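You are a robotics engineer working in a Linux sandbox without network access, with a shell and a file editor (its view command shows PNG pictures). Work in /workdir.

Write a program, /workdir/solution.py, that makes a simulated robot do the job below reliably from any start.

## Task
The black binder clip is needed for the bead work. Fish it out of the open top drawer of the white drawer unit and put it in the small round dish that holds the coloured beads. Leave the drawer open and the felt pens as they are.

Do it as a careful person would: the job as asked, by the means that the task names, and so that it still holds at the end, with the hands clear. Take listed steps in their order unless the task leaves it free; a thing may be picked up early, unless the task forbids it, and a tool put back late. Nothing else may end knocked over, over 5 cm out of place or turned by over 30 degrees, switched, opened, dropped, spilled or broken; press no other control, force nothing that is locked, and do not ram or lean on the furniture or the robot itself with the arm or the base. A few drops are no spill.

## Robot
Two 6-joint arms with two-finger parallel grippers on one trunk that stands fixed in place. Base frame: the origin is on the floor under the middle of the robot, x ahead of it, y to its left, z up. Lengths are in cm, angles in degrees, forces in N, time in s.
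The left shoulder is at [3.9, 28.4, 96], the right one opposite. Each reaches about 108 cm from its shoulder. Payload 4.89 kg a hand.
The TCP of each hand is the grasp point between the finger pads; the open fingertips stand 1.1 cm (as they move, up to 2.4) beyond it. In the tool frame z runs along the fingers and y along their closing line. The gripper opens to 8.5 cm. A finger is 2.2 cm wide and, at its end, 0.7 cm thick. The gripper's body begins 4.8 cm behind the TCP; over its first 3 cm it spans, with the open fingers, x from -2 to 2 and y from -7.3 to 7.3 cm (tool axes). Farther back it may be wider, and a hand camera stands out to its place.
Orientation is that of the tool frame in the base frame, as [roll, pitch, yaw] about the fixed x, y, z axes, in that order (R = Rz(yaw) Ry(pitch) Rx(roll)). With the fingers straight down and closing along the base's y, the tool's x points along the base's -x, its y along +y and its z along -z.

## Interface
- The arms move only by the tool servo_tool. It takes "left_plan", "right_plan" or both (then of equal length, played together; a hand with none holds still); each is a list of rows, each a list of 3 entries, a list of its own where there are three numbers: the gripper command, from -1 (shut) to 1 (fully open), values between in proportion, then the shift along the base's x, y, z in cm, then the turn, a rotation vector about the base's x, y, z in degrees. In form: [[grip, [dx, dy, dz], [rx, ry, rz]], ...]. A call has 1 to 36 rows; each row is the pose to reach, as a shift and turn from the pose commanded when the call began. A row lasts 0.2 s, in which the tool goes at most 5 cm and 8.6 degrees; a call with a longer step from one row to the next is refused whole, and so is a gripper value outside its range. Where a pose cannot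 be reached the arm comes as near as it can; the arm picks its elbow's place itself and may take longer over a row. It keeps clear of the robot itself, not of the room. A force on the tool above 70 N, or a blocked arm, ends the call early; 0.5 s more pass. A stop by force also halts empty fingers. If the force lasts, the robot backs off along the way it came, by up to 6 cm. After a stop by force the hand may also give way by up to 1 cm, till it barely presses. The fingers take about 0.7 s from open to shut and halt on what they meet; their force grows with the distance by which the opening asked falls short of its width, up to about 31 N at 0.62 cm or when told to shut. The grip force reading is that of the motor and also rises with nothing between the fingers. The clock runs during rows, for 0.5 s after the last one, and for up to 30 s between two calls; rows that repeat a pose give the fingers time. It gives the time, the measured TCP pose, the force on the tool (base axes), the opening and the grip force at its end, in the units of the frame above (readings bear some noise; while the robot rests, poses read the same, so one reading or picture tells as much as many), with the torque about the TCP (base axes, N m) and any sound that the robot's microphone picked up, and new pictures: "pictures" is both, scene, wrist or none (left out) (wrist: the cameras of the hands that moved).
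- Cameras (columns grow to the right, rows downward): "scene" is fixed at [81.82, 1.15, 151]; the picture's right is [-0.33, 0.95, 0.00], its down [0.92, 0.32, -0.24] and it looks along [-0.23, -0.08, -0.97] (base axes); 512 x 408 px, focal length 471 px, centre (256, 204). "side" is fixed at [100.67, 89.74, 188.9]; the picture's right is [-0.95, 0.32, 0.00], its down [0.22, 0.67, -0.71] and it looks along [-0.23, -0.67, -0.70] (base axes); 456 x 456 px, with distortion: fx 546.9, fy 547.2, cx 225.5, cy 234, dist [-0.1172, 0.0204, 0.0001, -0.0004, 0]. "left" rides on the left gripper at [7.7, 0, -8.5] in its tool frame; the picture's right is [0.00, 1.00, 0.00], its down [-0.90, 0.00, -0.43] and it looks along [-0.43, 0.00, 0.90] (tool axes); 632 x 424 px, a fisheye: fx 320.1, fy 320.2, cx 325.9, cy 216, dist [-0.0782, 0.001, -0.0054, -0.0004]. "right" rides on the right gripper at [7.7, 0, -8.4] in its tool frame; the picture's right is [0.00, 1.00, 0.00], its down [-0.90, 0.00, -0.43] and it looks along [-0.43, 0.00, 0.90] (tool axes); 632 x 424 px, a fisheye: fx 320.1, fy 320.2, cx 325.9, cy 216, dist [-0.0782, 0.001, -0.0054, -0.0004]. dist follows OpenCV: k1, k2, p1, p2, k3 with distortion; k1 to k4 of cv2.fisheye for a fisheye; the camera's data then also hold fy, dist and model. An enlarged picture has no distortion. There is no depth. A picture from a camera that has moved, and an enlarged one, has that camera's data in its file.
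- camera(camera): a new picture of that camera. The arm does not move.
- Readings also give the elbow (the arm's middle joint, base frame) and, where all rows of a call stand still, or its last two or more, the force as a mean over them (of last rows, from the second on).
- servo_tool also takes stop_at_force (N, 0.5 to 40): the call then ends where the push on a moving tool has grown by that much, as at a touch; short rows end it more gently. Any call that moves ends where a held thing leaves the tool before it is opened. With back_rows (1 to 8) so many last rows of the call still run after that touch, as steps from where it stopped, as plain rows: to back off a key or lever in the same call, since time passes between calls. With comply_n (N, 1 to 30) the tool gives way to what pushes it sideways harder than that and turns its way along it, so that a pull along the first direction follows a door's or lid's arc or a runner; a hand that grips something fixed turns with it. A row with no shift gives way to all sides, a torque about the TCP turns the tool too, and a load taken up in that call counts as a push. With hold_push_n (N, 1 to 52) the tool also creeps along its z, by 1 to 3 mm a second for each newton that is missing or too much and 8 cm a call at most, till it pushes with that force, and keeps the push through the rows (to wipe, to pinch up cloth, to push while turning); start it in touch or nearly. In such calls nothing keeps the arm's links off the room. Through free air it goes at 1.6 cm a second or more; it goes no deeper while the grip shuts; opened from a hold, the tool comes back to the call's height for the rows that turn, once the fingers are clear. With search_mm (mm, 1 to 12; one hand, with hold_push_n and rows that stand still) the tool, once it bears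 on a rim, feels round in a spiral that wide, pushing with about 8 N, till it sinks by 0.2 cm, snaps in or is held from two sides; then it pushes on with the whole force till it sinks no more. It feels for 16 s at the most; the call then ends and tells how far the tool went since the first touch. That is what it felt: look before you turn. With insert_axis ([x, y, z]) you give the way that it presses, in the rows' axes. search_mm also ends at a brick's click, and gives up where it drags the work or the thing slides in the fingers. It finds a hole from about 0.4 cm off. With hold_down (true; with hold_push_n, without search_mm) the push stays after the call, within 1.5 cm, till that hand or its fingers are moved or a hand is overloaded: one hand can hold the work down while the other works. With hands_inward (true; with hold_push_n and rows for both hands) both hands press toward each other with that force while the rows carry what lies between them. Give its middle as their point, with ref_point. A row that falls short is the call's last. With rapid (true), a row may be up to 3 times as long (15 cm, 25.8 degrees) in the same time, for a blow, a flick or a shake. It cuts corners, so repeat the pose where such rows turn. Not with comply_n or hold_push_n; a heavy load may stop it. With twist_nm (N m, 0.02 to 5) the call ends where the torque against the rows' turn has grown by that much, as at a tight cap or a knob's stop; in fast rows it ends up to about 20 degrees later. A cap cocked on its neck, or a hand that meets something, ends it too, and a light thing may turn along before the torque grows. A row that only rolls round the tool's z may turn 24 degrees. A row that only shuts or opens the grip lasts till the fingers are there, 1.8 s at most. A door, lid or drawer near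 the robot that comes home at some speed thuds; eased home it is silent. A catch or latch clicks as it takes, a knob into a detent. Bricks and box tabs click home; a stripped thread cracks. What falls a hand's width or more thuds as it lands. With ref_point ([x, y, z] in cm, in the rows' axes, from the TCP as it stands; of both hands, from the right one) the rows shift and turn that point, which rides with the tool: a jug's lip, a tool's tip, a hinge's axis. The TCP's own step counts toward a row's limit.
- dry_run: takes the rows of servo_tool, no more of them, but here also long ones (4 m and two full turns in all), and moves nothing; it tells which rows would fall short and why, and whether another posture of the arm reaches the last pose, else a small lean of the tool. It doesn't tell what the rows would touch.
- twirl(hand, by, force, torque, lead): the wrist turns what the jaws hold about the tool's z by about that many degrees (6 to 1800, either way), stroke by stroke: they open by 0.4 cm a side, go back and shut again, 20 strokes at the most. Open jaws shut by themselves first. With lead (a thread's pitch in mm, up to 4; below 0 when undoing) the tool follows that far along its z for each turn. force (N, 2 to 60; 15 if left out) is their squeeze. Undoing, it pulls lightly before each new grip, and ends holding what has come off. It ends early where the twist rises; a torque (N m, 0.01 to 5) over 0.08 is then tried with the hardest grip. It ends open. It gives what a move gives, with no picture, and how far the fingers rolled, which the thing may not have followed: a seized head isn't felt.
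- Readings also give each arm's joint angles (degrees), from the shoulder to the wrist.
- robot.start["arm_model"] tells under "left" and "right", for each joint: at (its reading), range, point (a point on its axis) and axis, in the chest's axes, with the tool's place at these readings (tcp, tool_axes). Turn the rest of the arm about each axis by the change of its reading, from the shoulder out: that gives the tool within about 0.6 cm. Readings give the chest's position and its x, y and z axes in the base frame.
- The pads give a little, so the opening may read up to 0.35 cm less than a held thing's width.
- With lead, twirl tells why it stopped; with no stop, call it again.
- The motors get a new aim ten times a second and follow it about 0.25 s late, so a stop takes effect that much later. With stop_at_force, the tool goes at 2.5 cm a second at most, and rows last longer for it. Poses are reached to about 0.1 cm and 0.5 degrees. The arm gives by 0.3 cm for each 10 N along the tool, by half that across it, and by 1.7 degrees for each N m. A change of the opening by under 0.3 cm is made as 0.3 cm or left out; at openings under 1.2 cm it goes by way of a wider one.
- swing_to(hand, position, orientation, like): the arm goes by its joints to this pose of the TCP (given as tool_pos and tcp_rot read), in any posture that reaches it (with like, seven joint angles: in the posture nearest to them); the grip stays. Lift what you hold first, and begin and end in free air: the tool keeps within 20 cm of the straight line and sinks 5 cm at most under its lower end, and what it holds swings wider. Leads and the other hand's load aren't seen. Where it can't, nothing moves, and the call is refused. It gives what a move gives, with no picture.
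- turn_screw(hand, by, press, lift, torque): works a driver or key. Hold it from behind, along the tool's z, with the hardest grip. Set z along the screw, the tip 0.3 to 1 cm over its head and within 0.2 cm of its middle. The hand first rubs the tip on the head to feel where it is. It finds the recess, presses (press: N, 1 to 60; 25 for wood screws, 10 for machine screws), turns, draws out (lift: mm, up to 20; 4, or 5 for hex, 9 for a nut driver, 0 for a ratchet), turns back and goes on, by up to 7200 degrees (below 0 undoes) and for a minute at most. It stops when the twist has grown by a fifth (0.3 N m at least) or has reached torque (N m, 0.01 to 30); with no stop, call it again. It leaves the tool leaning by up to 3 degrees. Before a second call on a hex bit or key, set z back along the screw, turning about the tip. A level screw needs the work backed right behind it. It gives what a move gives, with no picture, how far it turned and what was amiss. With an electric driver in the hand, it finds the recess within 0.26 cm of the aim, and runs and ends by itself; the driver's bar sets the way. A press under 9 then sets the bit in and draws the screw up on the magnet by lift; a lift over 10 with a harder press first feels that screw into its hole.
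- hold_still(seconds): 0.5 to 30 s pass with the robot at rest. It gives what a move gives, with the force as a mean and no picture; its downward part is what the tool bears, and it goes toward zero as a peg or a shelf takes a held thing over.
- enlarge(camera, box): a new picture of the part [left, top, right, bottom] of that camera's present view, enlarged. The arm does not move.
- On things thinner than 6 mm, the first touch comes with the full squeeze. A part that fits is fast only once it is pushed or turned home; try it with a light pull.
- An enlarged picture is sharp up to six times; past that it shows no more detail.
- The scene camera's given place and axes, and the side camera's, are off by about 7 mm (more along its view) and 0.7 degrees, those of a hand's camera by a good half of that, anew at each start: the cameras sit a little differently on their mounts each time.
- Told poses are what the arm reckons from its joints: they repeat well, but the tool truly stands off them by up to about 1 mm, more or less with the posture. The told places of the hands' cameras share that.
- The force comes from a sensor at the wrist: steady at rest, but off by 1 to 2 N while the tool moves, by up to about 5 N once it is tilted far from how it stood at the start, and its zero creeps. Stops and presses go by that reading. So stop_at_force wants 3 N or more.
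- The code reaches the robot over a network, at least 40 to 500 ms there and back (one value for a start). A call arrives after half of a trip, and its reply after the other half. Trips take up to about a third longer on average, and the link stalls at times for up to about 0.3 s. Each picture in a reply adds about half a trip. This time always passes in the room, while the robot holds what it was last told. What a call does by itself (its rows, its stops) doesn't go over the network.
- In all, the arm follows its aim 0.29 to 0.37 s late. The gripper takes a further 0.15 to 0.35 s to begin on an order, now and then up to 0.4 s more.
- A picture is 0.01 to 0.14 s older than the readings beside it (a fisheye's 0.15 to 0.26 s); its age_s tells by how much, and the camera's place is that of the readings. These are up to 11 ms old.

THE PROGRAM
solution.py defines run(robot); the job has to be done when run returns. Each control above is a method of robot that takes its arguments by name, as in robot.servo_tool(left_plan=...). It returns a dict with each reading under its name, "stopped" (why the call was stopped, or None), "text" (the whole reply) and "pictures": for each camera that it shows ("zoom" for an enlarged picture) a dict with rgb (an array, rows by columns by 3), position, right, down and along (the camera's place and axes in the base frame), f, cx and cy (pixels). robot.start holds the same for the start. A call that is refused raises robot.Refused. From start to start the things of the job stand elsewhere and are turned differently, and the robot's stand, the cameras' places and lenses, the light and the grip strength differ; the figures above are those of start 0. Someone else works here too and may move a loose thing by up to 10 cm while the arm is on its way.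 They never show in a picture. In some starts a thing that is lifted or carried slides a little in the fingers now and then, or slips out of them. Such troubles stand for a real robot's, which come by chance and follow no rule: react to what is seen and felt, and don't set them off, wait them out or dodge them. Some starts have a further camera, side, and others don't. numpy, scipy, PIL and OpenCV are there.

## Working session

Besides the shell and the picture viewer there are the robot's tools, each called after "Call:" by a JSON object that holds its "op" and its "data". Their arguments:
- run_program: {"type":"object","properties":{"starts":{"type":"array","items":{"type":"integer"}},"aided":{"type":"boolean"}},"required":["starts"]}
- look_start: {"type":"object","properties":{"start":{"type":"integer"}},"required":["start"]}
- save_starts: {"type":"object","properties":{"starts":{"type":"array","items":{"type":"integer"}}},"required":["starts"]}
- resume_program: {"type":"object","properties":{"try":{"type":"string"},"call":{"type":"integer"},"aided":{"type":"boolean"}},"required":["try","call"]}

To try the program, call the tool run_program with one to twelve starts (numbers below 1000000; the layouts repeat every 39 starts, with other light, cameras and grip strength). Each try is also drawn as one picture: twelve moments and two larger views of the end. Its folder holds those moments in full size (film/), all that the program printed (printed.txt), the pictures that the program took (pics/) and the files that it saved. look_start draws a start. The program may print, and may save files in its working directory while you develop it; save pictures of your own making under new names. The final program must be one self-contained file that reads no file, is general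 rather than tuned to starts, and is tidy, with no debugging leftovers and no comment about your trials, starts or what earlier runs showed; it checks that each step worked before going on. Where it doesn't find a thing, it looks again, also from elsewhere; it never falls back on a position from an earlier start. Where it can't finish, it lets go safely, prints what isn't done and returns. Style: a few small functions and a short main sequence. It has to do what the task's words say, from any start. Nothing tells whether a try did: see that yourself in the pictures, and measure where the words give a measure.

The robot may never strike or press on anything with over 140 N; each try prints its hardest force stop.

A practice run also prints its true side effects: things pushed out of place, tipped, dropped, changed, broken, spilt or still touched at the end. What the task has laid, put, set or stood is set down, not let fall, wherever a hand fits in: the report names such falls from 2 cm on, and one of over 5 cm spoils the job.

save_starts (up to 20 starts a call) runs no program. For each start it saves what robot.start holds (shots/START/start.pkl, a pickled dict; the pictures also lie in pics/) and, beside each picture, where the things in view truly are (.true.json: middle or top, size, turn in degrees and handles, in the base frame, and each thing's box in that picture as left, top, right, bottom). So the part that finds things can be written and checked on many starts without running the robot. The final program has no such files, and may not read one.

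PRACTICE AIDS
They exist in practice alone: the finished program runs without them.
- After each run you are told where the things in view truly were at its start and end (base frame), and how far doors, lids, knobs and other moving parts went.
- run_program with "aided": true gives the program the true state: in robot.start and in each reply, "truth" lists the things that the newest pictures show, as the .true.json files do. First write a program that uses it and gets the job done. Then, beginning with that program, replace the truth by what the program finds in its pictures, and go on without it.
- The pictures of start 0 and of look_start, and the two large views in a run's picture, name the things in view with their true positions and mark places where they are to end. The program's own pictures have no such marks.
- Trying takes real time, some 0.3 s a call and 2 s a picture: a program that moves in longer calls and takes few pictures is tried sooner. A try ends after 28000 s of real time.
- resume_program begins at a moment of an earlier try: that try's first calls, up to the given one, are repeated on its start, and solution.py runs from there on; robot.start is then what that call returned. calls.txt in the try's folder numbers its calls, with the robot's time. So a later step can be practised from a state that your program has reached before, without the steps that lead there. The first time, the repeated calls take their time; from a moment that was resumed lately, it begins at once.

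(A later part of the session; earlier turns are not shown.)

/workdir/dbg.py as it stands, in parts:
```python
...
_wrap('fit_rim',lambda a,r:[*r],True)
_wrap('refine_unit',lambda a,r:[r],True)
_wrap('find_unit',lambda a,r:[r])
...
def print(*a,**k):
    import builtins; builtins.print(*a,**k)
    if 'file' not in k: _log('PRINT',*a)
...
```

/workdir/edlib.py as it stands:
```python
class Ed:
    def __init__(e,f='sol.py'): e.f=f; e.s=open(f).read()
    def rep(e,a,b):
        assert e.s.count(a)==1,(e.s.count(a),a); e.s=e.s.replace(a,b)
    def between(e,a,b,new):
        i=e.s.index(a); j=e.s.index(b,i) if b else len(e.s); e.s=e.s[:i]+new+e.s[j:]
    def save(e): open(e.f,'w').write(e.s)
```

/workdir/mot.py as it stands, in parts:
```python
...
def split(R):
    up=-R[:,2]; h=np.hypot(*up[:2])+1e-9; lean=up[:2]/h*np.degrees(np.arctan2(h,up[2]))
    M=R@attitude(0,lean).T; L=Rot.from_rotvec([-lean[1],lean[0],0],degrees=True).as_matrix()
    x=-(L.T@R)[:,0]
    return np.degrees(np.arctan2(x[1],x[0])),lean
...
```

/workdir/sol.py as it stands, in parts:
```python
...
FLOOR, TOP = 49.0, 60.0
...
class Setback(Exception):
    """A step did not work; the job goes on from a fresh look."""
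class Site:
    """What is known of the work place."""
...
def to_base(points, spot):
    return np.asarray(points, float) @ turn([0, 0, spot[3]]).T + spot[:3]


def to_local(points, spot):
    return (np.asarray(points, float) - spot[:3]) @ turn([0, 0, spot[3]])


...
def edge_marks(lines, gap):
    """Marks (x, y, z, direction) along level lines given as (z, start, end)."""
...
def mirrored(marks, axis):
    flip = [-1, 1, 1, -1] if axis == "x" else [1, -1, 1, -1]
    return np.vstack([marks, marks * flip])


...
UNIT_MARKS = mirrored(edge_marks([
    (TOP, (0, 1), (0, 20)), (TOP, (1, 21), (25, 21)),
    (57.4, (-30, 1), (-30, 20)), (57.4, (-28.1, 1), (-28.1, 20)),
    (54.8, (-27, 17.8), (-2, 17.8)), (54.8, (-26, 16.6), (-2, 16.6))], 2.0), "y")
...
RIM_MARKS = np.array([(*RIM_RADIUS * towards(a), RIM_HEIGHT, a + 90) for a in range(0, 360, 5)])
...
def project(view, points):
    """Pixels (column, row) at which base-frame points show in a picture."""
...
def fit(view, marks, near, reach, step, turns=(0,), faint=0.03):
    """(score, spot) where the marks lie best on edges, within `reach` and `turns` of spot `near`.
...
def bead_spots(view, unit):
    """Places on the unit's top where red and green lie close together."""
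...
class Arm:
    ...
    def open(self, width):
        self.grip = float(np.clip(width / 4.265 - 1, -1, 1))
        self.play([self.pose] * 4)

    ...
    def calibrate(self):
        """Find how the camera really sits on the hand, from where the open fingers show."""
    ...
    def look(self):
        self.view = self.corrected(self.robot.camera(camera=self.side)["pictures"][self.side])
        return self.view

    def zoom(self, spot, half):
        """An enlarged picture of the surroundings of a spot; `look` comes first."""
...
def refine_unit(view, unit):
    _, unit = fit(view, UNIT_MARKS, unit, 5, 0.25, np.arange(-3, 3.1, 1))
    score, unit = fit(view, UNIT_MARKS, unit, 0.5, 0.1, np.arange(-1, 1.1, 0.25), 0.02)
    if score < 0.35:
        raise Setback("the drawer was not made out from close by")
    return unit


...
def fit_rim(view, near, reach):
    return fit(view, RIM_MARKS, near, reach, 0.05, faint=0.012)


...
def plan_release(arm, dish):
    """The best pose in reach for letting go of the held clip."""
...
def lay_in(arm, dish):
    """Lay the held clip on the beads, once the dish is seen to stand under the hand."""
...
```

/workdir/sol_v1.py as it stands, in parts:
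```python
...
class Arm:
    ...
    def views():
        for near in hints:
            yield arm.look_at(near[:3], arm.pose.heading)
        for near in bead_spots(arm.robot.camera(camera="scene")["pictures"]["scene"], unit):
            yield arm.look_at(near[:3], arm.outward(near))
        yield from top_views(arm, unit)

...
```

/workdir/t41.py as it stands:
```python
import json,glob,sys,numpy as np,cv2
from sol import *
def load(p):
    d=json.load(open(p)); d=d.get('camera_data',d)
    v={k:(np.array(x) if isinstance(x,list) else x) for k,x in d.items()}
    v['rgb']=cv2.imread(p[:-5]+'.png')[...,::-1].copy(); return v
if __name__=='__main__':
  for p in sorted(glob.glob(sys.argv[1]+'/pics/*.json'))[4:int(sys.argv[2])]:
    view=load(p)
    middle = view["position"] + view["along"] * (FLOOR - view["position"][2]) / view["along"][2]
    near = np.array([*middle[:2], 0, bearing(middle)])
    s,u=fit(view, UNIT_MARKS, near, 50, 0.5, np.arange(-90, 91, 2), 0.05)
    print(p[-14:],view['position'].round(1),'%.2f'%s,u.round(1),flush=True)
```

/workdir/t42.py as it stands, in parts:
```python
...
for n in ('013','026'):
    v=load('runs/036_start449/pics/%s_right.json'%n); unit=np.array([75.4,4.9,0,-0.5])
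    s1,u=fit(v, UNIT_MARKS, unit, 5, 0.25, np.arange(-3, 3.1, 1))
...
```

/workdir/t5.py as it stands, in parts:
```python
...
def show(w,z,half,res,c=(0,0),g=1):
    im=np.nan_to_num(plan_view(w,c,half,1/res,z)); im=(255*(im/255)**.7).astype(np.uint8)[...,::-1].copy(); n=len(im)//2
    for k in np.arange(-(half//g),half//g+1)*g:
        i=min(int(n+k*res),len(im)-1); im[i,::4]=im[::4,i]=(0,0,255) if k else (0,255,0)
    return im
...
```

```bash
cd /workdir; export OMP_NUM_THREADS=1; cat > t44.py <<'E'
import pickle,glob,numpy as np
out={}
for f in sorted(glob.glob('runs/*/views.pkl')):
    for it in pickle.load(open(f,'rb')):
        if it[0]=='refine_unit' and len(it)==5:
            _,v,a,r,T=it; d=T.get('top drawer unit drawer')
            if d is not None and v.get('model')=='fisheye': out[f.split('start')[1].split('/')[0]]=(v,a[0],r,np.array(d['centre']))
            break
print(len(out))
print(np.array([r[:2]-d[:2] for v,a,r,d in out.values()]).mean(0),np.array([r[:2]-d[:2] for v,a,r,d in out.values()]).std(0))
pickle.dump(out,open('unitviews.pkl','wb'))
E
python t44.py; cat > t45.py <<'E'
import pickle,numpy as np
from sol import *
U=pickle.load(open('unitviews.pkl','rb'))
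E={'top front':(60,(0,1),(0,20)),'top low':(57.7,(0,1),(0,16)),'top side':(60,(1,21),(25,21)),'panel out':(57.4,(-30,1),(-30,20)),'panel in':(57.4,(-28.1,1),(-28.1,20)),
'side out':(54.8,(-27,17.8),(-2,17.8)),'side in':(54.8,(-26,16.6),(-2,16.6)),'fw in':(54.8,(-26.9,1),(-26.9,16)),'floor side':(49,(-26,16.6),(-2,16.6)),'floor front':(49,(-26.9,1),(-26.9,16))}
def over(v,med):
    rgb=v['rgb'].astype(np.float32)
    if med: 
        rgb=np.minimum(rgb*med/np.nanmedian(rgb[60:250,200:450]),255)
    return dict(v,rgb=rgb)
if __name__=='__main__':
  for name,line in E.items():
    M=mirrored(edge_marks([line],1.0),'y'); txt=''
    for med in (0,270):
        R=[]
        for v,a,r,d in list(U.values())[::2]:
            v=over(v,med)
            best_=max((fit(v,M+np.outer(np.sign(M[:,1]),[0,o,0,0]) if line[1][1]==line[2][1] else M+[o,0,0,0],r,0,0.1,(0,),0.02)[0],o) for o in (-0.4,-0.2,0,0.2,0.4))
            R.append(best_)
        R=np.array(R); txt+='  | %.2f off %.2f'%(R[:,0].mean(),R[:,1].mean())
    print('%-12s'%name,txt,flush=True)
E
time python t45.py
```

```text
52
[ 9.56013459 -0.29109168] [0.62404011 1.28734235]
top front      | 0.41 off -0.04  | 0.25 off -0.18
top low        | 0.58 off 0.25  | 0.58 off 0.25
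top side       | 0.00 off 0.40  | 0.00 off 0.40
panel out      | 0.53 off 0.18  | 0.37 off 0.07
panel in       | 0.84 off -0.05  | 0.51 off 0.12
side out       | 0.82 off 0.00  | 0.75 off 0.02
side in        | 0.83 off -0.02  | 0.53 off -0.12
fw in          | 0.70 off 0.04  | 0.56 off 0.26
floor side     | 0.68 off -0.14  | 0.65 off -0.09
floor front    | 0.73 off 0.01  | 0.68 off -0.05
real	3m31.464s
user	2m51.760s
sys	0m46.782s
```

```bash
cd /workdir; export OMP_NUM_THREADS=1; cat > t46.py <<'E'
from t45 import *
from t41 import load
NEW=np.vstack([UNIT_MARKS,mirrored(edge_marks([(57.9,(0,1),(0,16)),(54.8,(-26.9,1),(-26.9,16)),(FLOOR,(-26.9,1),(-26.9,16)),(FLOOR,(-26,16.6),(-2,16.6))],2.0),'y')])
def ref(v,unit,M):
    _, unit = fit(v, M, unit, 5, 0.25, np.arange(-3, 3.1, 1))
    return fit(v, M, unit, 0.5, 0.1, np.arange(-1, 1.1, 0.25), 0.02)
for n in ('013','026','039','052'):
    v=load('runs/036_start449/pics/%s_right.json'%n); print(n,ref(v,np.array([75.4,4.9,0,-0.5]),NEW))
for med in (0,270,320):
  for name,M in (('old',UNIT_MARKS),('new',NEW)):
    R=[]
    for k,(v,a,r,d) in U.items():
        true=np.array([round((r[0]-0.2)/5)*5+0.2,round(r[1]/5)*5,0,0])
        if np.abs(true-r).max()>1: continue
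        s,u=ref(over(v,med),a,M); R.append((s,*(u-true)))
    R=np.array(R)
    print(med,name,len(R),'score mean %.2f min %.2f'%(R[:,0].mean(),R[:,0].min()),'bias',R[:,[1,2,4]].mean(0).round(2),'sd',R[:,[1,2,4]].std(0).round(2),'max',np.abs(R[:,[1,2,4]]).max(0).round(2),flush=True)
E
time python t46.py
```

```text
013 (np.float32(0.4288725), array([75.05,  5.  ,  0.  ,  0.  ]))
026 (np.float32(0.37700653), array([75.15,  4.95,  0.  ,  0.  ]))
039 (np.float32(0.34635437), array([75.4,  4.9,  0. , -0.5]))
052 (np.float32(0.42929396), array([75.15,  4.95,  0.  ,  0.  ]))
0 old 48 score mean 0.57 min 0.51 bias [ 0.27 -0.04 -0.04] sd [0.14 0.18 0.29] max [0.54 0.43 0.74]
0 new 48 score mean 0.60 min 0.54 bias [ 0.26 -0.08 -0.07] sd [0.14 0.18 0.32] max [0.51 0.51 0.77]
270 old 48 score mean 0.36 min 0.29 bias [-0.06 -0.01  0.07] sd [1.29 0.21 0.38] max [2.52 0.51 0.97]
270 new 48 score mean 0.44 min 0.35 bias [ 0.27 -0.05  0.02] sd [0.16 0.19 0.32] max [0.59 0.51 0.77]
320 old 48 score mean 0.25 min 0.15 bias [-1.26  0.08 -0.12] sd [0.96 0.6  0.45] max [2.59 2.85 1.07]
320 new 48 score mean 0.27 min 0.20 bias [ 0.35 -0.01 -0.09] sd [0.19 0.35 0.45] max [0.76 1.38 1.37]
real	2m50.938s
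user	2m28.810s
sys	0m28.145s
```

```bash
cd /workdir; export OMP_NUM_THREADS=1; cat > ed.py <<'E'
from edlib import Ed
e=Ed()
e.rep('''PEN_MARKS = ''','''DRAWER_MARKS = np.vstack([UNIT_MARKS, mirrored(edge_marks([  # with the inner edges that show from close above
    (57.9, (0, 1), (0, 16)), (54.8, (-26.9, 1), (-26.9, 16)),
    (FLOOR, (-26.9, 1), (-26.9, 16)), (FLOOR, (-26, 16.6), (-2, 16.6))], 2.0), "y")])
PEN_MARKS = ''')
e.between('def refine_unit','def fit_clip','''def refine_unit(view, unit):
    _, unit = fit(view, DRAWER_MARKS, unit, 5, 0.25, np.arange(-3, 3.1, 1))
    return fit(view, DRAWER_MARKS, unit, 0.5, 0.1, np.arange(-1, 1.1, 0.25), 0.02)


''')
e.rep('''        """Find how the camera really sits on the hand, from where the open fingers show."""''',
'''        """Find how the camera really sits on the hand, from where the open fingers show; tells if they did."""''')
e.rep('''        if score < 0.55:
            raise Setback("the fingers were not made out in the hand camera")
        self.mount = to_local(told, spot) - told, -spot[3]
''','''        self.mount = to_local(told, spot) - told, -spot[3]
        return score > 0.55
''')
e.rep('''        arm.calibrate()
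        return Site(refine_unit(arm.look(), unit))
    raise Setback("the drawer is out of reach")
''','''        if arm.calibrate():
            score, seen = refine_unit(arm.look(), unit)
            if score > 0.25:
                return Site(seen)
    raise Setback("the fingers or the drawer were not made out from close by")
''')
e.save()
E
python ed.py; sed -i "s/_wrap('refine_unit',lambda a,r:\[r\],True)/_wrap('refine_unit',lambda a,r:[*r],True)/" dbg.py; awk 'length>120' sol.py; cat sol.py dbg.py > solution.py
```

```text
(no output)
```

Call:
{"op": "run_program", "data": {"starts": [449,443,444], "aided": true}}

```text
start 449: the program ran to its end; ended at 83 s after 53 calls; force stops 0; side effects: none; picture: runs/037_start449/film.png
truly, at the start (base frame, cm): binder clip middle [68.0, -6.0, 49.9], turned 103.0 degrees; bead dish top [81.6, -2.5, 60.4], turned 120.0 degrees; eraser middle [85.0, 44.0, 75.6], turned -60.0 degrees; wooden bead middle [80.8, -1.2, 61.0], turned 120.0 degrees; cover of the winter sticker book middle [93.0, 14.0, 61.0], turned to -0.0 degrees (shut 0.0, open 183.0); winter sticker book middle [93.0, 14.0, 60.5], turned -86.0 degrees; wooden bead middle [82.6, -1.4, 61.0], turned 120.0 degrees; wooden bead middle [80.1, -2.8, 61.0], turned 120.0 degrees; sticky notes middle [96.0, 43.0, 75.5], turned -82.0 degrees; bead dish middle [81.6, -2.5, 61.6], turned 120.0 degrees; wooden bead middle [83.0, -3.1, 61.0], turned 120.0 degrees; wooden bead middle [81.4, -4.1, 61.0], turned 120.0 degrees; brown felt pen middle [64.8, 10.3, 49.5], turned -168.0 degrees; teal felt pen middle [61.8, 10.3, 49.5], turned -168.0 degrees; purple felt pen middle [58.8, 10.3, 49.5], turned -168.0 degrees; top drawer unit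 drawer middle [65.8, 5.0, 50.3], slid to 30.0 (shut 0.0, open 45.5)
truly, at the end (base frame, cm): binder clip middle [81.7, -2.7, 62.3], turned 105.0 degrees; bead dish top [81.6, -2.5, 60.4], turned 120.0 degrees; wooden bead middle [83.0, -3.2, 61.0], turned 120.0 degrees; wooden bead middle [81.4, -4.1, 61.0], turned 120.0 degrees; bead dish middle [81.6, -2.5, 61.6], turned 120.0 degrees; wooden bead middle [82.6, -1.4, 61.0], turned 120.0 degrees; wooden bead middle [80.1, -2.8, 61.0], turned 120.0 degrees; wooden bead middle [80.8, -1.2, 61.0], turned 120.0 degrees; cover of the winter sticker book middle [93.0, 14.0, 61.0], turned to -0.0 degrees (shut 0.0, open 183.0); winter sticker book middle [93.0, 14.0, 60.5], turned -86.0 degrees; white washi tape middle [117.0, 3.0, 60.7], turned -50.0 degrees; brown washi tape middle [119.0, -4.0, 60.7], turned -31.0 degrees; top drawer unit drawer middle [65.8, 5.0, 50.3], slid to 30.0 (shut 0.0, open 45.5); brown felt pen cap middle [64.9, 5.5, 49.5], turned -170.0 degrees; orange washi tape middle [119.0, 10.0, 60.7], turned -43.0 degrees; teal felt pen cap middle [61.9, 5.5, 49.5], turned -170.0 degrees
truly, parts that move: cover of the winter sticker book turns from 0 (shut) to 183 (open) degrees: -0 at the start, -0 to -0 on the way, -0 at the end; top drawer unit drawer slides from 0 (shut) to 455 (open) mm: 300 at the start, 300 to 300 on the way, 300 at the end

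start 443: the program ran to its end; ended at 86 s after 53 calls; force stops 0; side effects: none; picture: runs/037_start443/film.png
truly, at the start (base frame, cm): binder clip middle [63.7, -9.2, 49.9], turned 76.0 degrees; bead dish top [87.0, -0.4, 60.4], turned 145.0 degrees; pink felt pen middle [57.8, 10.3, 49.5], turned -168.0 degrees; orange felt pen middle [60.8, 10.3, 49.5], turned -168.0 degrees; pink felt pen cap middle [57.9, 5.5, 49.5], turned -170.0 degrees; purple felt pen middle [63.8, 10.3, 49.5], turned -168.0 degrees; orange felt pen cap middle [60.9, 5.5, 49.5], turned -170.0 degrees; teal felt pen middle [66.8, 10.3, 49.5], turned -168.0 degrees; purple felt pen cap middle [63.9, 5.5, 49.5], turned -170.0 degrees; teal felt pen cap middle [66.9, 5.5, 49.5], turned -170.0 degrees; brown felt pen middle [69.8, 10.3, 49.5], turned -168.0 degrees; top drawer unit drawer middle [70.8, 5.0, 50.3], slid to 30.0 (shut 0.0, open 45.5); brown felt pen cap middle [69.9, 5.5, 49.5], turned -170.0 degrees; wooden bead middle [85.7, 0.5, 61.0], turned 145.0 degrees
truly, at the end (base frame, cm): binder clip middle [87.3, -0.4, 62.3], turned 80.0 degrees; bead dish top [87.2, -0.3, 60.4], turned 143.0 degrees; wooden bead middle [87.7, -1.8, 61.0], turned 143.0 degrees; wooden bead middle [88.7, -0.4, 61.0], turned 143.0 degrees; bead dish middle [87.2, -0.3, 61.6], turned 143.0 degrees; wooden bead middle [86.0, -1.3, 61.0], turned 143.0 degrees; wooden bead middle [87.7, 1.1, 61.0], turned 143.0 degrees; wooden bead middle [86.0, 0.6, 61.0], turned 144.0 degrees; cover of the winter sticker book middle [98.0, 14.0, 61.0], turned to -0.0 degrees (shut 0.0, open 183.0); winter sticker book middle [98.0, 14.0, 60.5], turned -86.0 degrees; top drawer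 unit drawer middle [70.8, 5.0, 50.3], slid to 30.0 (shut 0.0, open 45.5); white washi tape middle [122.0, 3.0, 60.7], turned -50.0 degrees; brown washi tape middle [124.0, -4.0, 60.7], turned -31.0 degrees; brown felt pen cap middle [69.9, 5.5, 49.5], turned -170.0 degrees; teal felt pen cap middle [66.9, 5.5, 49.5], turned -170.0 degrees; brown felt pen middle [69.8, 10.3, 49.5], turned -168.0 degrees
truly, parts that move: top drawer unit drawer slides from 0 (shut) to 455 (open) mm: 300 at the start, 300 to 300 on the way, 300 at the end; cover of the winter sticker book turns from 0 (shut) to 183 (open) degrees: -0 at the start, -0 to -0 on the way, -0 at the end

start 444: the program ran to its end; ended at 88 s after 74 calls; force stops 0; side effects: none; picture: runs/037_start444/film.png
truly, at the start (base frame, cm): binder clip middle [69.3, -8.8, 49.9], turned 99.0 degrees; bead dish top [87.5, -15.7, 60.4], turned 3.0 degrees; wooden bead middle [86.3, -16.7, 61.0], turned 3.0 degrees; wooden bead middle [88.1, -17.1, 61.0], turned 3.0 degrees; wooden bead middle [86.2, -14.9, 61.0], turned 3.0 degrees; bead dish middle [87.5, -15.7, 61.6], turned 3.0 degrees
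truly, at the end (base frame, cm): binder clip middle [87.2, -16.0, 62.3], turned 127.0 degrees; bead dish top [87.5, -15.7, 60.4], turned 3.0 degrees; wooden bead middle [88.1, -17.1, 61.0], turned 3.0 degrees; wooden bead middle [89.1, -15.6, 61.0], turned 3.0 degrees; bead dish middle [87.5, -15.7, 61.6], turned 3.0 degrees; wooden bead middle [86.3, -16.7, 61.0], turned 3.0 degrees; wooden bead middle [87.9, -14.2, 61.0], turned 3.0 degrees; wooden bead middle [86.2, -14.9, 61.0], turned 3.0 degrees; cover of the winter sticker book middle [98.0, 9.0, 61.0], turned to -0.0 degrees (shut 0.0, open 183.0); winter sticker book middle [98.0, 9.0, 60.5], turned -86.0 degrees; brown washi tape middle [124.0, -9.0, 60.7], turned -31.0 degrees; white washi tape middle [122.0, -2.0, 60.7], turned -50.0 degrees; top drawer unit drawer middle [70.8, 0.0, 50.3], slid to 30.0 (shut 0.0, open 45.5); brown felt pen cap middle [69.9, 0.5, 49.5], turned -170.0 degrees; scrap of backing paper middle [76.0, 67.0, 75.1], its own corners [[74.4, 69.5, 75.2], [73.1, 67.7, 75.2], [77.6, 64.5, 75.3], [78.9, 66.3, 75.3]], 100% lying open; teal felt pen cap middle [66.9, 0.5, 49.5], turned -170.0 degrees
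truly, parts that move: top drawer unit drawer slides from 0 (shut) to 455 (open) mm: 300 at the start, 300 to 300 on the way, 300 at the end; cover of the winter sticker book turns from 0 (shut) to 183 (open) degrees: -0 at the start, -0 to -0 on the way, -0 at the end
Setback: the clip is no longer where it was seen.
```

```bash
cd /workdir; cp sol.py solution.py; grep -v "mv t" runs/037_start449/dbg.txt | cut -c1-200; echo; cut -c1-170 runs/037_start443/dbg.txt | sed -n 8,40p; echo; grep -v "mv t" runs/037_start444/dbg.txt | grep -v '\[96,\|\[0,90' | cut -c1-160
```

```text
find_unit [75.38, 4.88, 0.0, -0.52] 9.6s
refine_unit 0.3700000047683716 [75.63, 5.03, 0.0, -0.02] 0.8s
bead_spots [[81.63, -1.98, 60.0, 0.0]] 0.0s
bead_spots [[81.63, -1.98, 60.0, 0.0]] 0.0s
fit_rim 0.7300000190734863 [81.73, -2.48, 60.0, 0.0] 0.0s
find_pens [[-22.0, -0.0, -85.0], [-20.0, 1.0, 84.0], [-17.0, 0.0, 88.0], [-14.0, 0.0, 89.0], [-11.0, 0.0, 91.0]] 0.2s
dark_spots [[69.65, -6.37, 49.0, 0.0], [79.55, -10.42, 49.0, 0.0], [79.7, 0.83, 49.0, 0.0]] 0.0s
fit_clip 0.75 [0,0,0] [69.8, -5.67, 49.0, 105.0] | true [69.68, -5.61, 49.9] 103.0 0 0.1s
fit_clip 0.46000000834465027 [96,0,0] [69.65, -5.62, 49.0, 107.0] | true [69.68, -5.61, 49.9] 103.0 0 0.1s
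fit_clip 0.27000001072883606 [0,90,0] [69.1, -4.87, 49.0, 92.0] | true [69.68, -5.61, 49.9] 103.0 0 0.1s
plan_grasp [69.96, -5.49, 51.66] h 375 p 0 r 4 w 3.3 op 4.5 gap 0.68 c 2.86 2.6s
fit_clip 0.8399999737739563 [0,0,0] [69.85, -5.62, 49.0, 104.0] | true [69.68, -5.61, 49.9] 103.0 0 0.0s
plan_release [82.86, -2.41, 65.15] 17.57 [-10.71, 0.7] 2.9s
fit_rim 0.3199999928474426 [81.93, -2.93, 60.0, 0.0] 0.0s
fit_rim 0.7900000214576721 [81.78, -2.58, 60.0, 0.0] 0.0s
clip_in_dish True 8.53 4.4s
LEAN 0.78 tilt [0.0, 0.0, 0.0] yaw 105.0 mid [-0.05, -0.05, 2.4] | true [-0.08, -0.12, 2.3] 105.0 1
clip_on_rim None 17.8s

   mv t 25.6 [70.97, 1.68, 76.01] w 8.53 F [0.4, 0.1, -0.1] 
find_pens [[-23.0, 0.0, 89.0], [-20.0, 0.0, 89.0], [-17.0, 0.0, 91.0], [-14.0, 0.0, 91.0], [-10.0, 0.0, 93.0]] 0.1s
dark_spots [[65.35, -10.34, 49.0, 0.0], [84.85, 20.26, 49.0, 0.0], [85.0, -11.09, 49.0, 0.0]] 0.0s
fit_clip 0.8100000023841858 [0,0,0] [65.8, -9.94, 49.0, 77.0] | true [65.37, -9.62, 49.9] 76.0 0 0.2s
fit_clip 0.4000000059604645 [96,0,0] [65.85, -9.84, 49.0, -105.0] | true [65.37, -9.62, 49.9] 76.0 0 0.2s
fit_clip 0.38999998569488525 [0,90,0] [65.75, -9.04, 49.0, 62.0] | true [65.37, -9.62, 49.9] 76.0 0 0.2s
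plan_grasp [66.13, -7.8, 51.56] h 77 p 0 r 0 w 2.07 op 3.27 gap 1.52 c 2.9 3.4s
   mv t 32.6 [66.09, -7.8, 68.53] w 8.53 F [0.0, 0.5, 0.4] 
   mv t 34.0 [66.15, -7.8, 67.54] w 8.53 F [-0.2, 0.4, 0.5] 
fit_clip 0.5899999737739563 [0,0,0] [65.5, -9.49, 49.0, 77.0] | true [65.37, -9.62, 49.9] 76.0 0 0.1s
   mv t 37.4 [66.15, -7.8, 67.55] w 3.2 F [-0.1, 0.2, 0.5] 
   mv t 40.4 [65.86, -7.37, 54.52] w 3.2 F [0.1, 0.4, 0.4] 
   mv t 42.8 [65.84, -7.36, 51.59] w 3.2 F [-0.1, -0.1, 0.6] 
   mv t 45.0 [65.85, -7.36, 51.62] w 2.28 F [0.0, 0.0, 0.7] 
   mv t 47.9 [65.86, -7.37, 68.48] w 2.28 F [-0.1, 0.3, -0.1] 
plan_release [88.66, 0.98, 65.33] 77.11 [-3.25, -14.64] 2.5s
   mv t 51.9 [88.2, -0.86, 72.08] w 2.28 F [0.1, -0.1, 0.5] 
fit_rim 0.6100000143051147 [87.08, -0.4, 60.0, 0.0] 0.0s
   mv t 54.8 [88.7, 1.08, 67.8] w 2.28 F [0.2, -0.4, 0.9] 
   mv t 57.8 [88.69, 0.99, 65.41] w 2.28 F [-0.2, -0.3, 1.5] 
   mv t 59.9 [88.69, 0.98, 65.41] w 2.92 F [-0.2, -0.1, 1.0] 
   mv t 62.1 [88.55, 0.15, 68.27] w 2.92 F [0.0, -0.1, 0.1] 
   mv t 64.9 [88.55, 0.15, 68.26] w 8.47 F [0.2, 0.0, 0.2] 
   mv t 68.2 [85.09, -1.51, 70.41] w 8.47 F [0.1, 0.3, 0.1] 
fit_rim 0.8899999856948853 [87.38, -0.4, 60.0, 0.0] 0.0s
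clip_in_dish True 10.72 4.3s
   mv t 71.2 [85.56, 5.17, 69.79] w 8.47 F [0.3, -0.3, 0.3] 
   mv t 74.3 [90.85, -5.08, 69.89] w 8.47 F [0.2, 0.7, 0.3] 
LEAN 0.5 tilt [0.0, 0.0, 0.0] yaw 72.0 mid [0.6, 0.14, 1.54] | true [-0.08, 0.0, 2.3] 80.0 4
clip_on_rim None 16.4s
   mv t 86.3 [90.86, -5.08, 80.52] w 8.47 F [0.1, 0.3, 0.2] 

find_unit [79.83, 0.62, 0.0, 0.71] 9.3s
refine_unit 0.6399999856948853 [80.43, 0.07, 0.0, -0.04] 0.7s
bead_spots [[88.43, -15.75, 60.0, 0.0]] 0.0s
bead_spots [[88.03, -15.95, 60.0, 0.0]] 0.0s
fit_rim 0.8399999737739563 [87.48, -15.7, 60.0, 0.0] 0.0s
find_pens [[-23.0, 1.0, 89.0], [-19.0, 1.0, 90.0], [-17.0, 0.0, 90.0], [-14.0, 1.0, 90.0], [-11.0, 0.0, 90.0]] 0.1s
dark_spots [[84.49, -15.52, 49.0, 0.0], [84.49, -11.92, 49.0, 0.0], [84.49, -8.92, 49.0, 0.0]] 0.0s
fit_clip 0.2199999988079071 [0,0,0] [85.49, -15.07, 49.0, -3.0] | true [71.0, -8.53, 49.9] 99.0 0 0.1s
fit_clip 0.1899999976158142 [0,0,0] [85.49, -11.92, 49.0, -177.0] | true [71.0, -8.53, 49.9] 99.0 0 0.2s
fit_clip 0.17000000178813934 [0,0,0] [85.49, -8.87, 49.0, -3.0] | true [71.0, -8.53, 49.9] 99.0 0 0.2s
dark_spots [[70.85, -9.23, 49.0, 0.0], [66.35, 0.82, 49.0, 0.0], [61.85, 4.72, 49.0, 0.0]] 0.0s
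fit_clip 0.8500000238418579 [0,0,0] [70.95, -8.43, 49.0, 101.0] | true [71.0, -8.53, 49.9] 99.0 0 0.2s
plan_grasp [70.65, -8.48, 51.49] h 371 p 0 r 0 w 3.2 op 4.4 gap 2.17 c 0.05 3.5s
fit_clip 0.07999999821186066 [0,0,0] [72.1, -10.18, 49.0, 73.0] | true [61.7, -9.13, 49.9] 99.0 0 0.1s
PRINT Setback: the clip is no longer where it was seen.
fit_rim 0.8299999833106995 [87.58, -15.75, 60.0, 0.0] 0.0s
find_pens [[-23.0, 0.0, 89.0], [-19.0, 1.0, 91.0], [-17.0, 1.0, 91.0], [-14.0, 1.0, 90.0], [-10.0, 0.0, 93.0]] 0.1s
dark_spots [[61.4, -9.67, 49.0, 0.0], [84.2, -15.37, 49.0, 0.0], [84.65, -10.57, 49.0, 0.0]] 0.0s
fit_clip 0.8600000143051147 [0,0,0] [61.6, -9.07, 49.0, 100.0] | true [61.7, -9.13, 49.9] 99.0 0 0.1s
plan_grasp [61.61, -9.07, 51.64] h 370 p 10 r 0 w 3.2 op 4.4 gap 1.83 c 0.34 5.0s
fit_clip 0.800000011920929 [0,0,0] [61.75, -9.12, 49.0, 99.0] | true [61.7, -9.13, 49.9] 99.0 0 0.1s
plan_release [88.39, -15.12, 64.61] 37.84 [3.89, 3.15] 2.2s
fit_rim 0.5699999928474426 [87.48, -15.75, 60.0, 0.0] 0.0s
fit_rim 0.8500000238418579 [87.53, -15.75, 60.0, 0.0] 0.0s
clip_in_dish True 9.76 3.4s
LEAN 0.8 tilt [0.0, 0.0, 0.0] yaw 128.0 mid [-0.26, -0.23, 2.57] | true [-0.33, -0.25, 2.3] 127.0 0
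clip_on_rim None 13.8s
```

View /workdir/runs/036_start443/film.png

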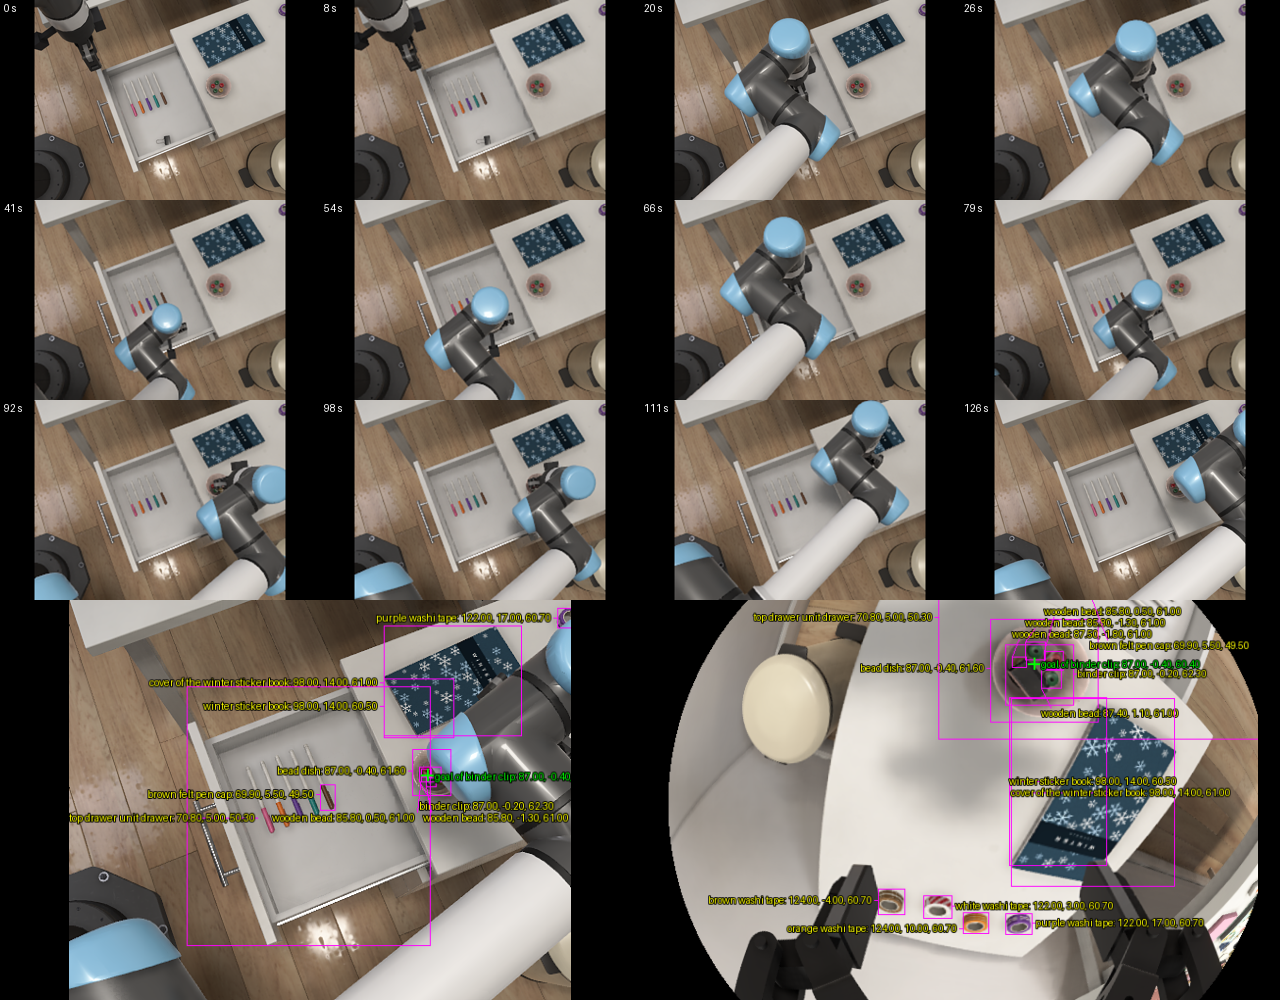

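```bash
cd /workdir; export OMP_NUM_THREADS=1; rm -f m.png; cat > t47.py <<'E'
import pickle,numpy as np,cv2
from sol import *
ims=[]
for it in pickle.load(open('runs/037_start449/views.pkl','rb')):
    if it[0] in('fit_rim','find_pens'):
        _,v,a,r,T=it; v=dict(v,rgb=v['rgb'].astype(np.float32)); im=np.nan_to_num(v['rgb']).astype(np.uint8).copy()
        if it[0]=='fit_rim':
            for p in project(v,to_base(RIM_MARKS[::2,:3],r[1])): cv2.circle(im,tuple(int(x) for x in p),1,(255,0,0),-1)
        else:
            for pen in r:
                for p in project(v,to_base(PEN_MARKS[::3,:3],pen)): cv2.circle(im,tuple(int(x) for x in p),0,(255,0,0),-1)
            im=im[:300,150:450]
        ims.append(cv2.resize(im,(600,600)))
cv2.imwrite('m.png',np.vstack([np.hstack(ims[:2]),np.hstack(ims[2:4])])[...,::-1])
E
python t47.py
```

```text
(no output)
```

View /workdir/m.png

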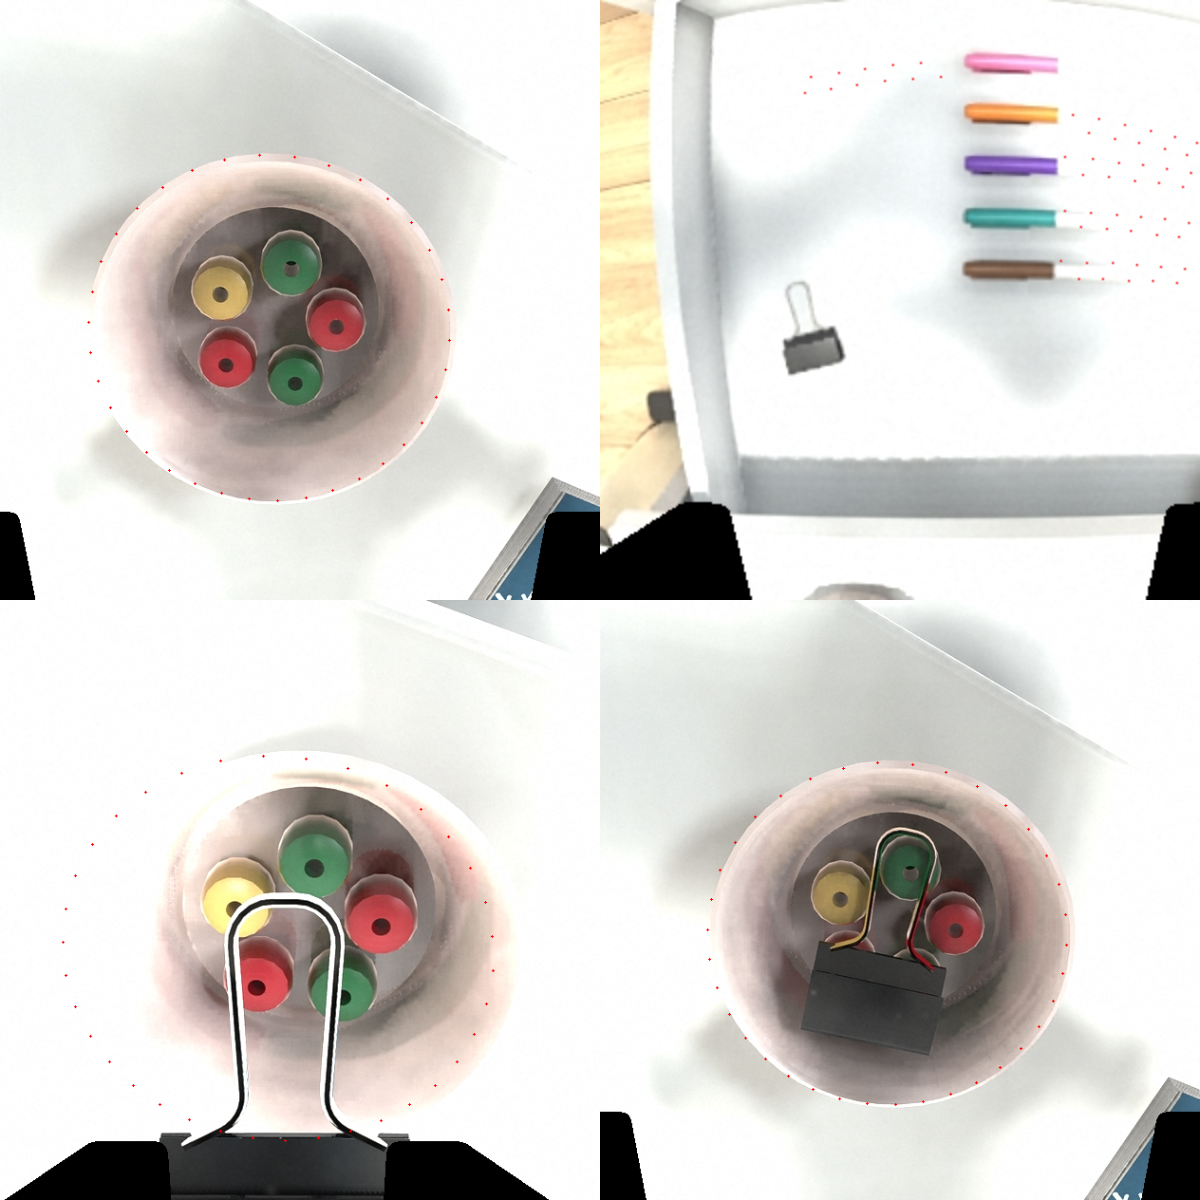

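```bash
cd /workdir; export OMP_NUM_THREADS=1; cat > t48.py <<'E'
import pickle,glob,numpy as np
from sol import *
R=[]
for f in sorted(glob.glob('runs/0[123]*/views.pkl')):
    unit=None
    for it in pickle.load(open(f,'rb')):
        if it[0]=='refine_unit': unit=it[3] if isinstance(it[3],np.ndarray) else it[3][1]
        if it[0]=='fit_rim' and len(it[2])>1 and it[2][1]==2 and unit is not None:
            _,v,a,r,T=it; v=dict(v,rgb=v['rgb'].astype(np.float32)); dish=a[0]
            s,seen=fit_rim(v,dish,2); b=[np.linalg.norm(x-dish) for x in bead_spots(v,unit)]
            t=T.get('bead dish'); t=np.linalg.norm(np.array(t.get('centre',t.get('top')))[:2]-dish[:2]) if t else -1
            R.append((s,np.linalg.norm(seen-dish),min(b,default=9),t,f.split('/')[1]))
R.sort()
print(len(R))
for r in R[:16]: print('score %.2f rim off %.2f beads off %.2f true off %.2f %s'%r)
b=np.array([r[2] for r in R if r[3]<1]); print(np.percentile(b,[10,50,75,90,95,100]).round(2))
E
python t48.py
```

```text
7
score 0.32 rim off 0.49 beads off 0.71 true off 0.13 037_start449
score 0.52 rim off 0.15 beads off 0.79 true off 0.11 030_start20
score 0.54 rim off 0.20 beads off 0.57 true off 0.07 030_start5
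score 0.57 rim off 0.10 beads off 0.65 true off 0.09 037_start444
score 0.58 rim off 0.15 beads off 0.76 true off 0.12 030_start24
score 0.61 rim off 0.11 beads off 0.65 true off 0.18 037_start443
score 0.62 rim off 0.00 beads off 0.90 true off 0.03 030_start9
[0.62 0.71 0.78 0.83 0.87 0.9 ]
```

```bash
cd /workdir; export OMP_NUM_THREADS=1; grep -n "fit_rim(" sol_v[5-8].py | cut -c1-150; sed -i 's/and len(it\[2\])>1 and it\[2\]\[1\]==2 and/and len(it)==5 and it[4].get("binder clip",{"centre":[0,0,0]})["centre"][2]>65 and/' t48.py; python t48.py
```

```text
sol_v5.py:574:def fit_rim(view, near, reach):
sol_v5.py:595:        score, dish = fit_rim(view, near, 2.5)
sol_v5.py:805:    score, seen = fit_rim(arm.zoom(dish, 5.5), dish, 1.2)
sol_v6.py:578:def fit_rim(view, near, reach):
sol_v6.py:599:        score, dish = fit_rim(view, near, 2.5)
sol_v6.py:870:    score, seen = fit_rim(arm.zoom(dish, 5.5), dish, 1.2)
sol_v7.py:584:def fit_rim(view, near, reach):
sol_v7.py:603:        score, dish = fit_rim(view, near, 2.5)
sol_v7.py:869:    score, seen = fit_rim(arm.zoom(dish, 5.5), dish, 1.2)
sol_v8.py:595:def fit_rim(view, near, reach):
sol_v8.py:614:        score, dish = fit_rim(view, near, 2.5)
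sol_v8.py:885:    score, seen = fit_rim(arm.zoom(dish, 5.5), dish, 1.2)
139
score 0.29 rim off 0.16 beads off 9.00 true off 0.18 017_start8
score 0.31 rim off 0.07 beads off 9.00 true off 0.24 017_start1
score 0.32 rim off 0.49 beads off 0.71 true off 0.13 037_start449
score 0.32 rim off 0.46 beads off 9.00 true off 0.19 016_start23
score 0.34 rim off 0.29 beads off 1.55 true off 0.09 017_start27
score 0.34 rim off 0.18 beads off 1.60 true off 0.08 017_start27
score 0.34 rim off 0.10 beads off 1.42 true off 0.11 017_start34
score 0.34 rim off 0.15 beads off 9.00 true off 0.10 017_start7
score 0.35 rim off 0.27 beads off 1.41 true off 0.09 017_start27
score 0.36 rim off 0.25 beads off 1.55 true off 0.09 017_start27
score 0.36 rim off 0.22 beads off 9.00 true off 0.11 017_start34
score 0.36 rim off 0.30 beads off 1.49 true off 0.13 017_start27
score 0.36 rim off 1.58 beads off 0.00 true off 1.29 017_start34
score 0.37 rim off 0.85 beads off 0.00 true off 0.91 017_start34
score 0.38 rim off 0.67 beads off 0.00 true off 0.60 028_start397
score 0.38 rim off 0.05 beads off 0.68 true off 0.08 028_start397
[0.36 0.68 1.16 1.49 9.   9.  ]
```

```bash
cd /workdir; export OMP_NUM_THREADS=1; cat > ed.py <<'E'
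from edlib import Ed
e=Ed()
e.rep('''def clip_in_dish(arm, site):''','''def dish_in_place(arm, site):
    """Whether the dish stands where it did, told by its rim or, if that hardly shows, by its beads."""
    beads = bead_spots(arm.look(), site.unit)
    score, seen = fit_rim(arm.zoom(site.dish, 5.5), site.dish, 2)
    places = ([seen] if score > 0.27 else []) + (beads if score < 0.4 else [])
    return any(np.linalg.norm(place - site.dish) < 1 for place in places)


def clip_in_dish(arm, site):''')
e.rep('def lay_in(arm, dish):','def lay_in(arm, site):')
e.rep('pose = plan_release(arm, dish)','pose = plan_release(arm, site.dish)')
e.rep('''    arm.look()
    score, seen = fit_rim(arm.zoom(dish, 5.5), dish, 2)
    if score < 0.27 or np.linalg.norm(seen[:2] - dish[:2]) > 0.9:
''','''    if not dish_in_place(arm, site):
''')
e.rep('lay_in(arm, site.dish)','lay_in(arm, site)')
e.save()
E
python ed.py; awk 'length>120' sol.py; cp sol.py sol_v11.py; cp sol.py solution.py; python -c "import solution"; diff sol_v10.py sol.py | head -90
```

```text
228a229,231
> DRAWER_MARKS = np.vstack([UNIT_MARKS, mirrored(edge_marks([  # with the inner edges that show from close above
>     (57.9, (0, 1), (0, 16)), (54.8, (-26.9, 1), (-26.9, 16)),
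>     (FLOOR, (-26.9, 1), (-26.9, 16)), (FLOOR, (-26, 16.6), (-2, 16.6))], 2.0), "y")])
496c499
<         """Find how the camera really sits on the hand, from where the open fingers show."""
---
>         """Find how the camera really sits on the hand, from where the open fingers show; tells if they did."""
502,503d504
<         if score < 0.55:
<             raise Setback("the fingers were not made out in the hand camera")
504a506
>         return score > 0.55
558,562c560,561
<     _, unit = fit(view, UNIT_MARKS, unit, 5, 0.25, np.arange(-3, 3.1, 1))
<     score, unit = fit(view, UNIT_MARKS, unit, 0.5, 0.1, np.arange(-1, 1.1, 0.25), 0.02)
<     if score < 0.35:
<         raise Setback("the drawer was not made out from close by")
<     return unit
---
>     _, unit = fit(view, DRAWER_MARKS, unit, 5, 0.25, np.arange(-3, 3.1, 1))
>     return fit(view, DRAWER_MARKS, unit, 0.5, 0.1, np.arange(-1, 1.1, 0.25), 0.02)
627a627,634
> def dish_in_place(arm, site):
>     """Whether the dish stands where it did, told by its rim or, if that hardly shows, by its beads."""
>     beads = bead_spots(arm.look(), site.unit)
>     score, seen = fit_rim(arm.zoom(site.dish, 5.5), site.dish, 2)
>     places = ([seen] if score > 0.27 else []) + (beads if score < 0.4 else [])
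>     return any(np.linalg.norm(place - site.dish) < 1 for place in places)
> 
> 
920c927
< def lay_in(arm, dish):
---
> def lay_in(arm, site):
922c929
<     pose = plan_release(arm, dish)
---
>     pose = plan_release(arm, site.dish)
924,926c931
<     arm.look()
<     score, seen = fit_rim(arm.zoom(dish, 5.5), dish, 2)
<     if score < 0.27 or np.linalg.norm(seen[:2] - dish[:2]) > 0.9:
---
>     if not dish_in_place(arm, site):
938,940c943,947
<         arm.calibrate()
<         return Site(refine_unit(arm.look(), unit))
<     raise Setback("the drawer is out of reach")
---
>         if arm.calibrate():
>             score, seen = refine_unit(arm.look(), unit)
>             if score > 0.25:
>                 return Site(seen)
>     raise Setback("the fingers or the drawer were not made out from close by")
962c969
<         lay_in(arm, site.dish)
---
>         lay_in(arm, site)
```

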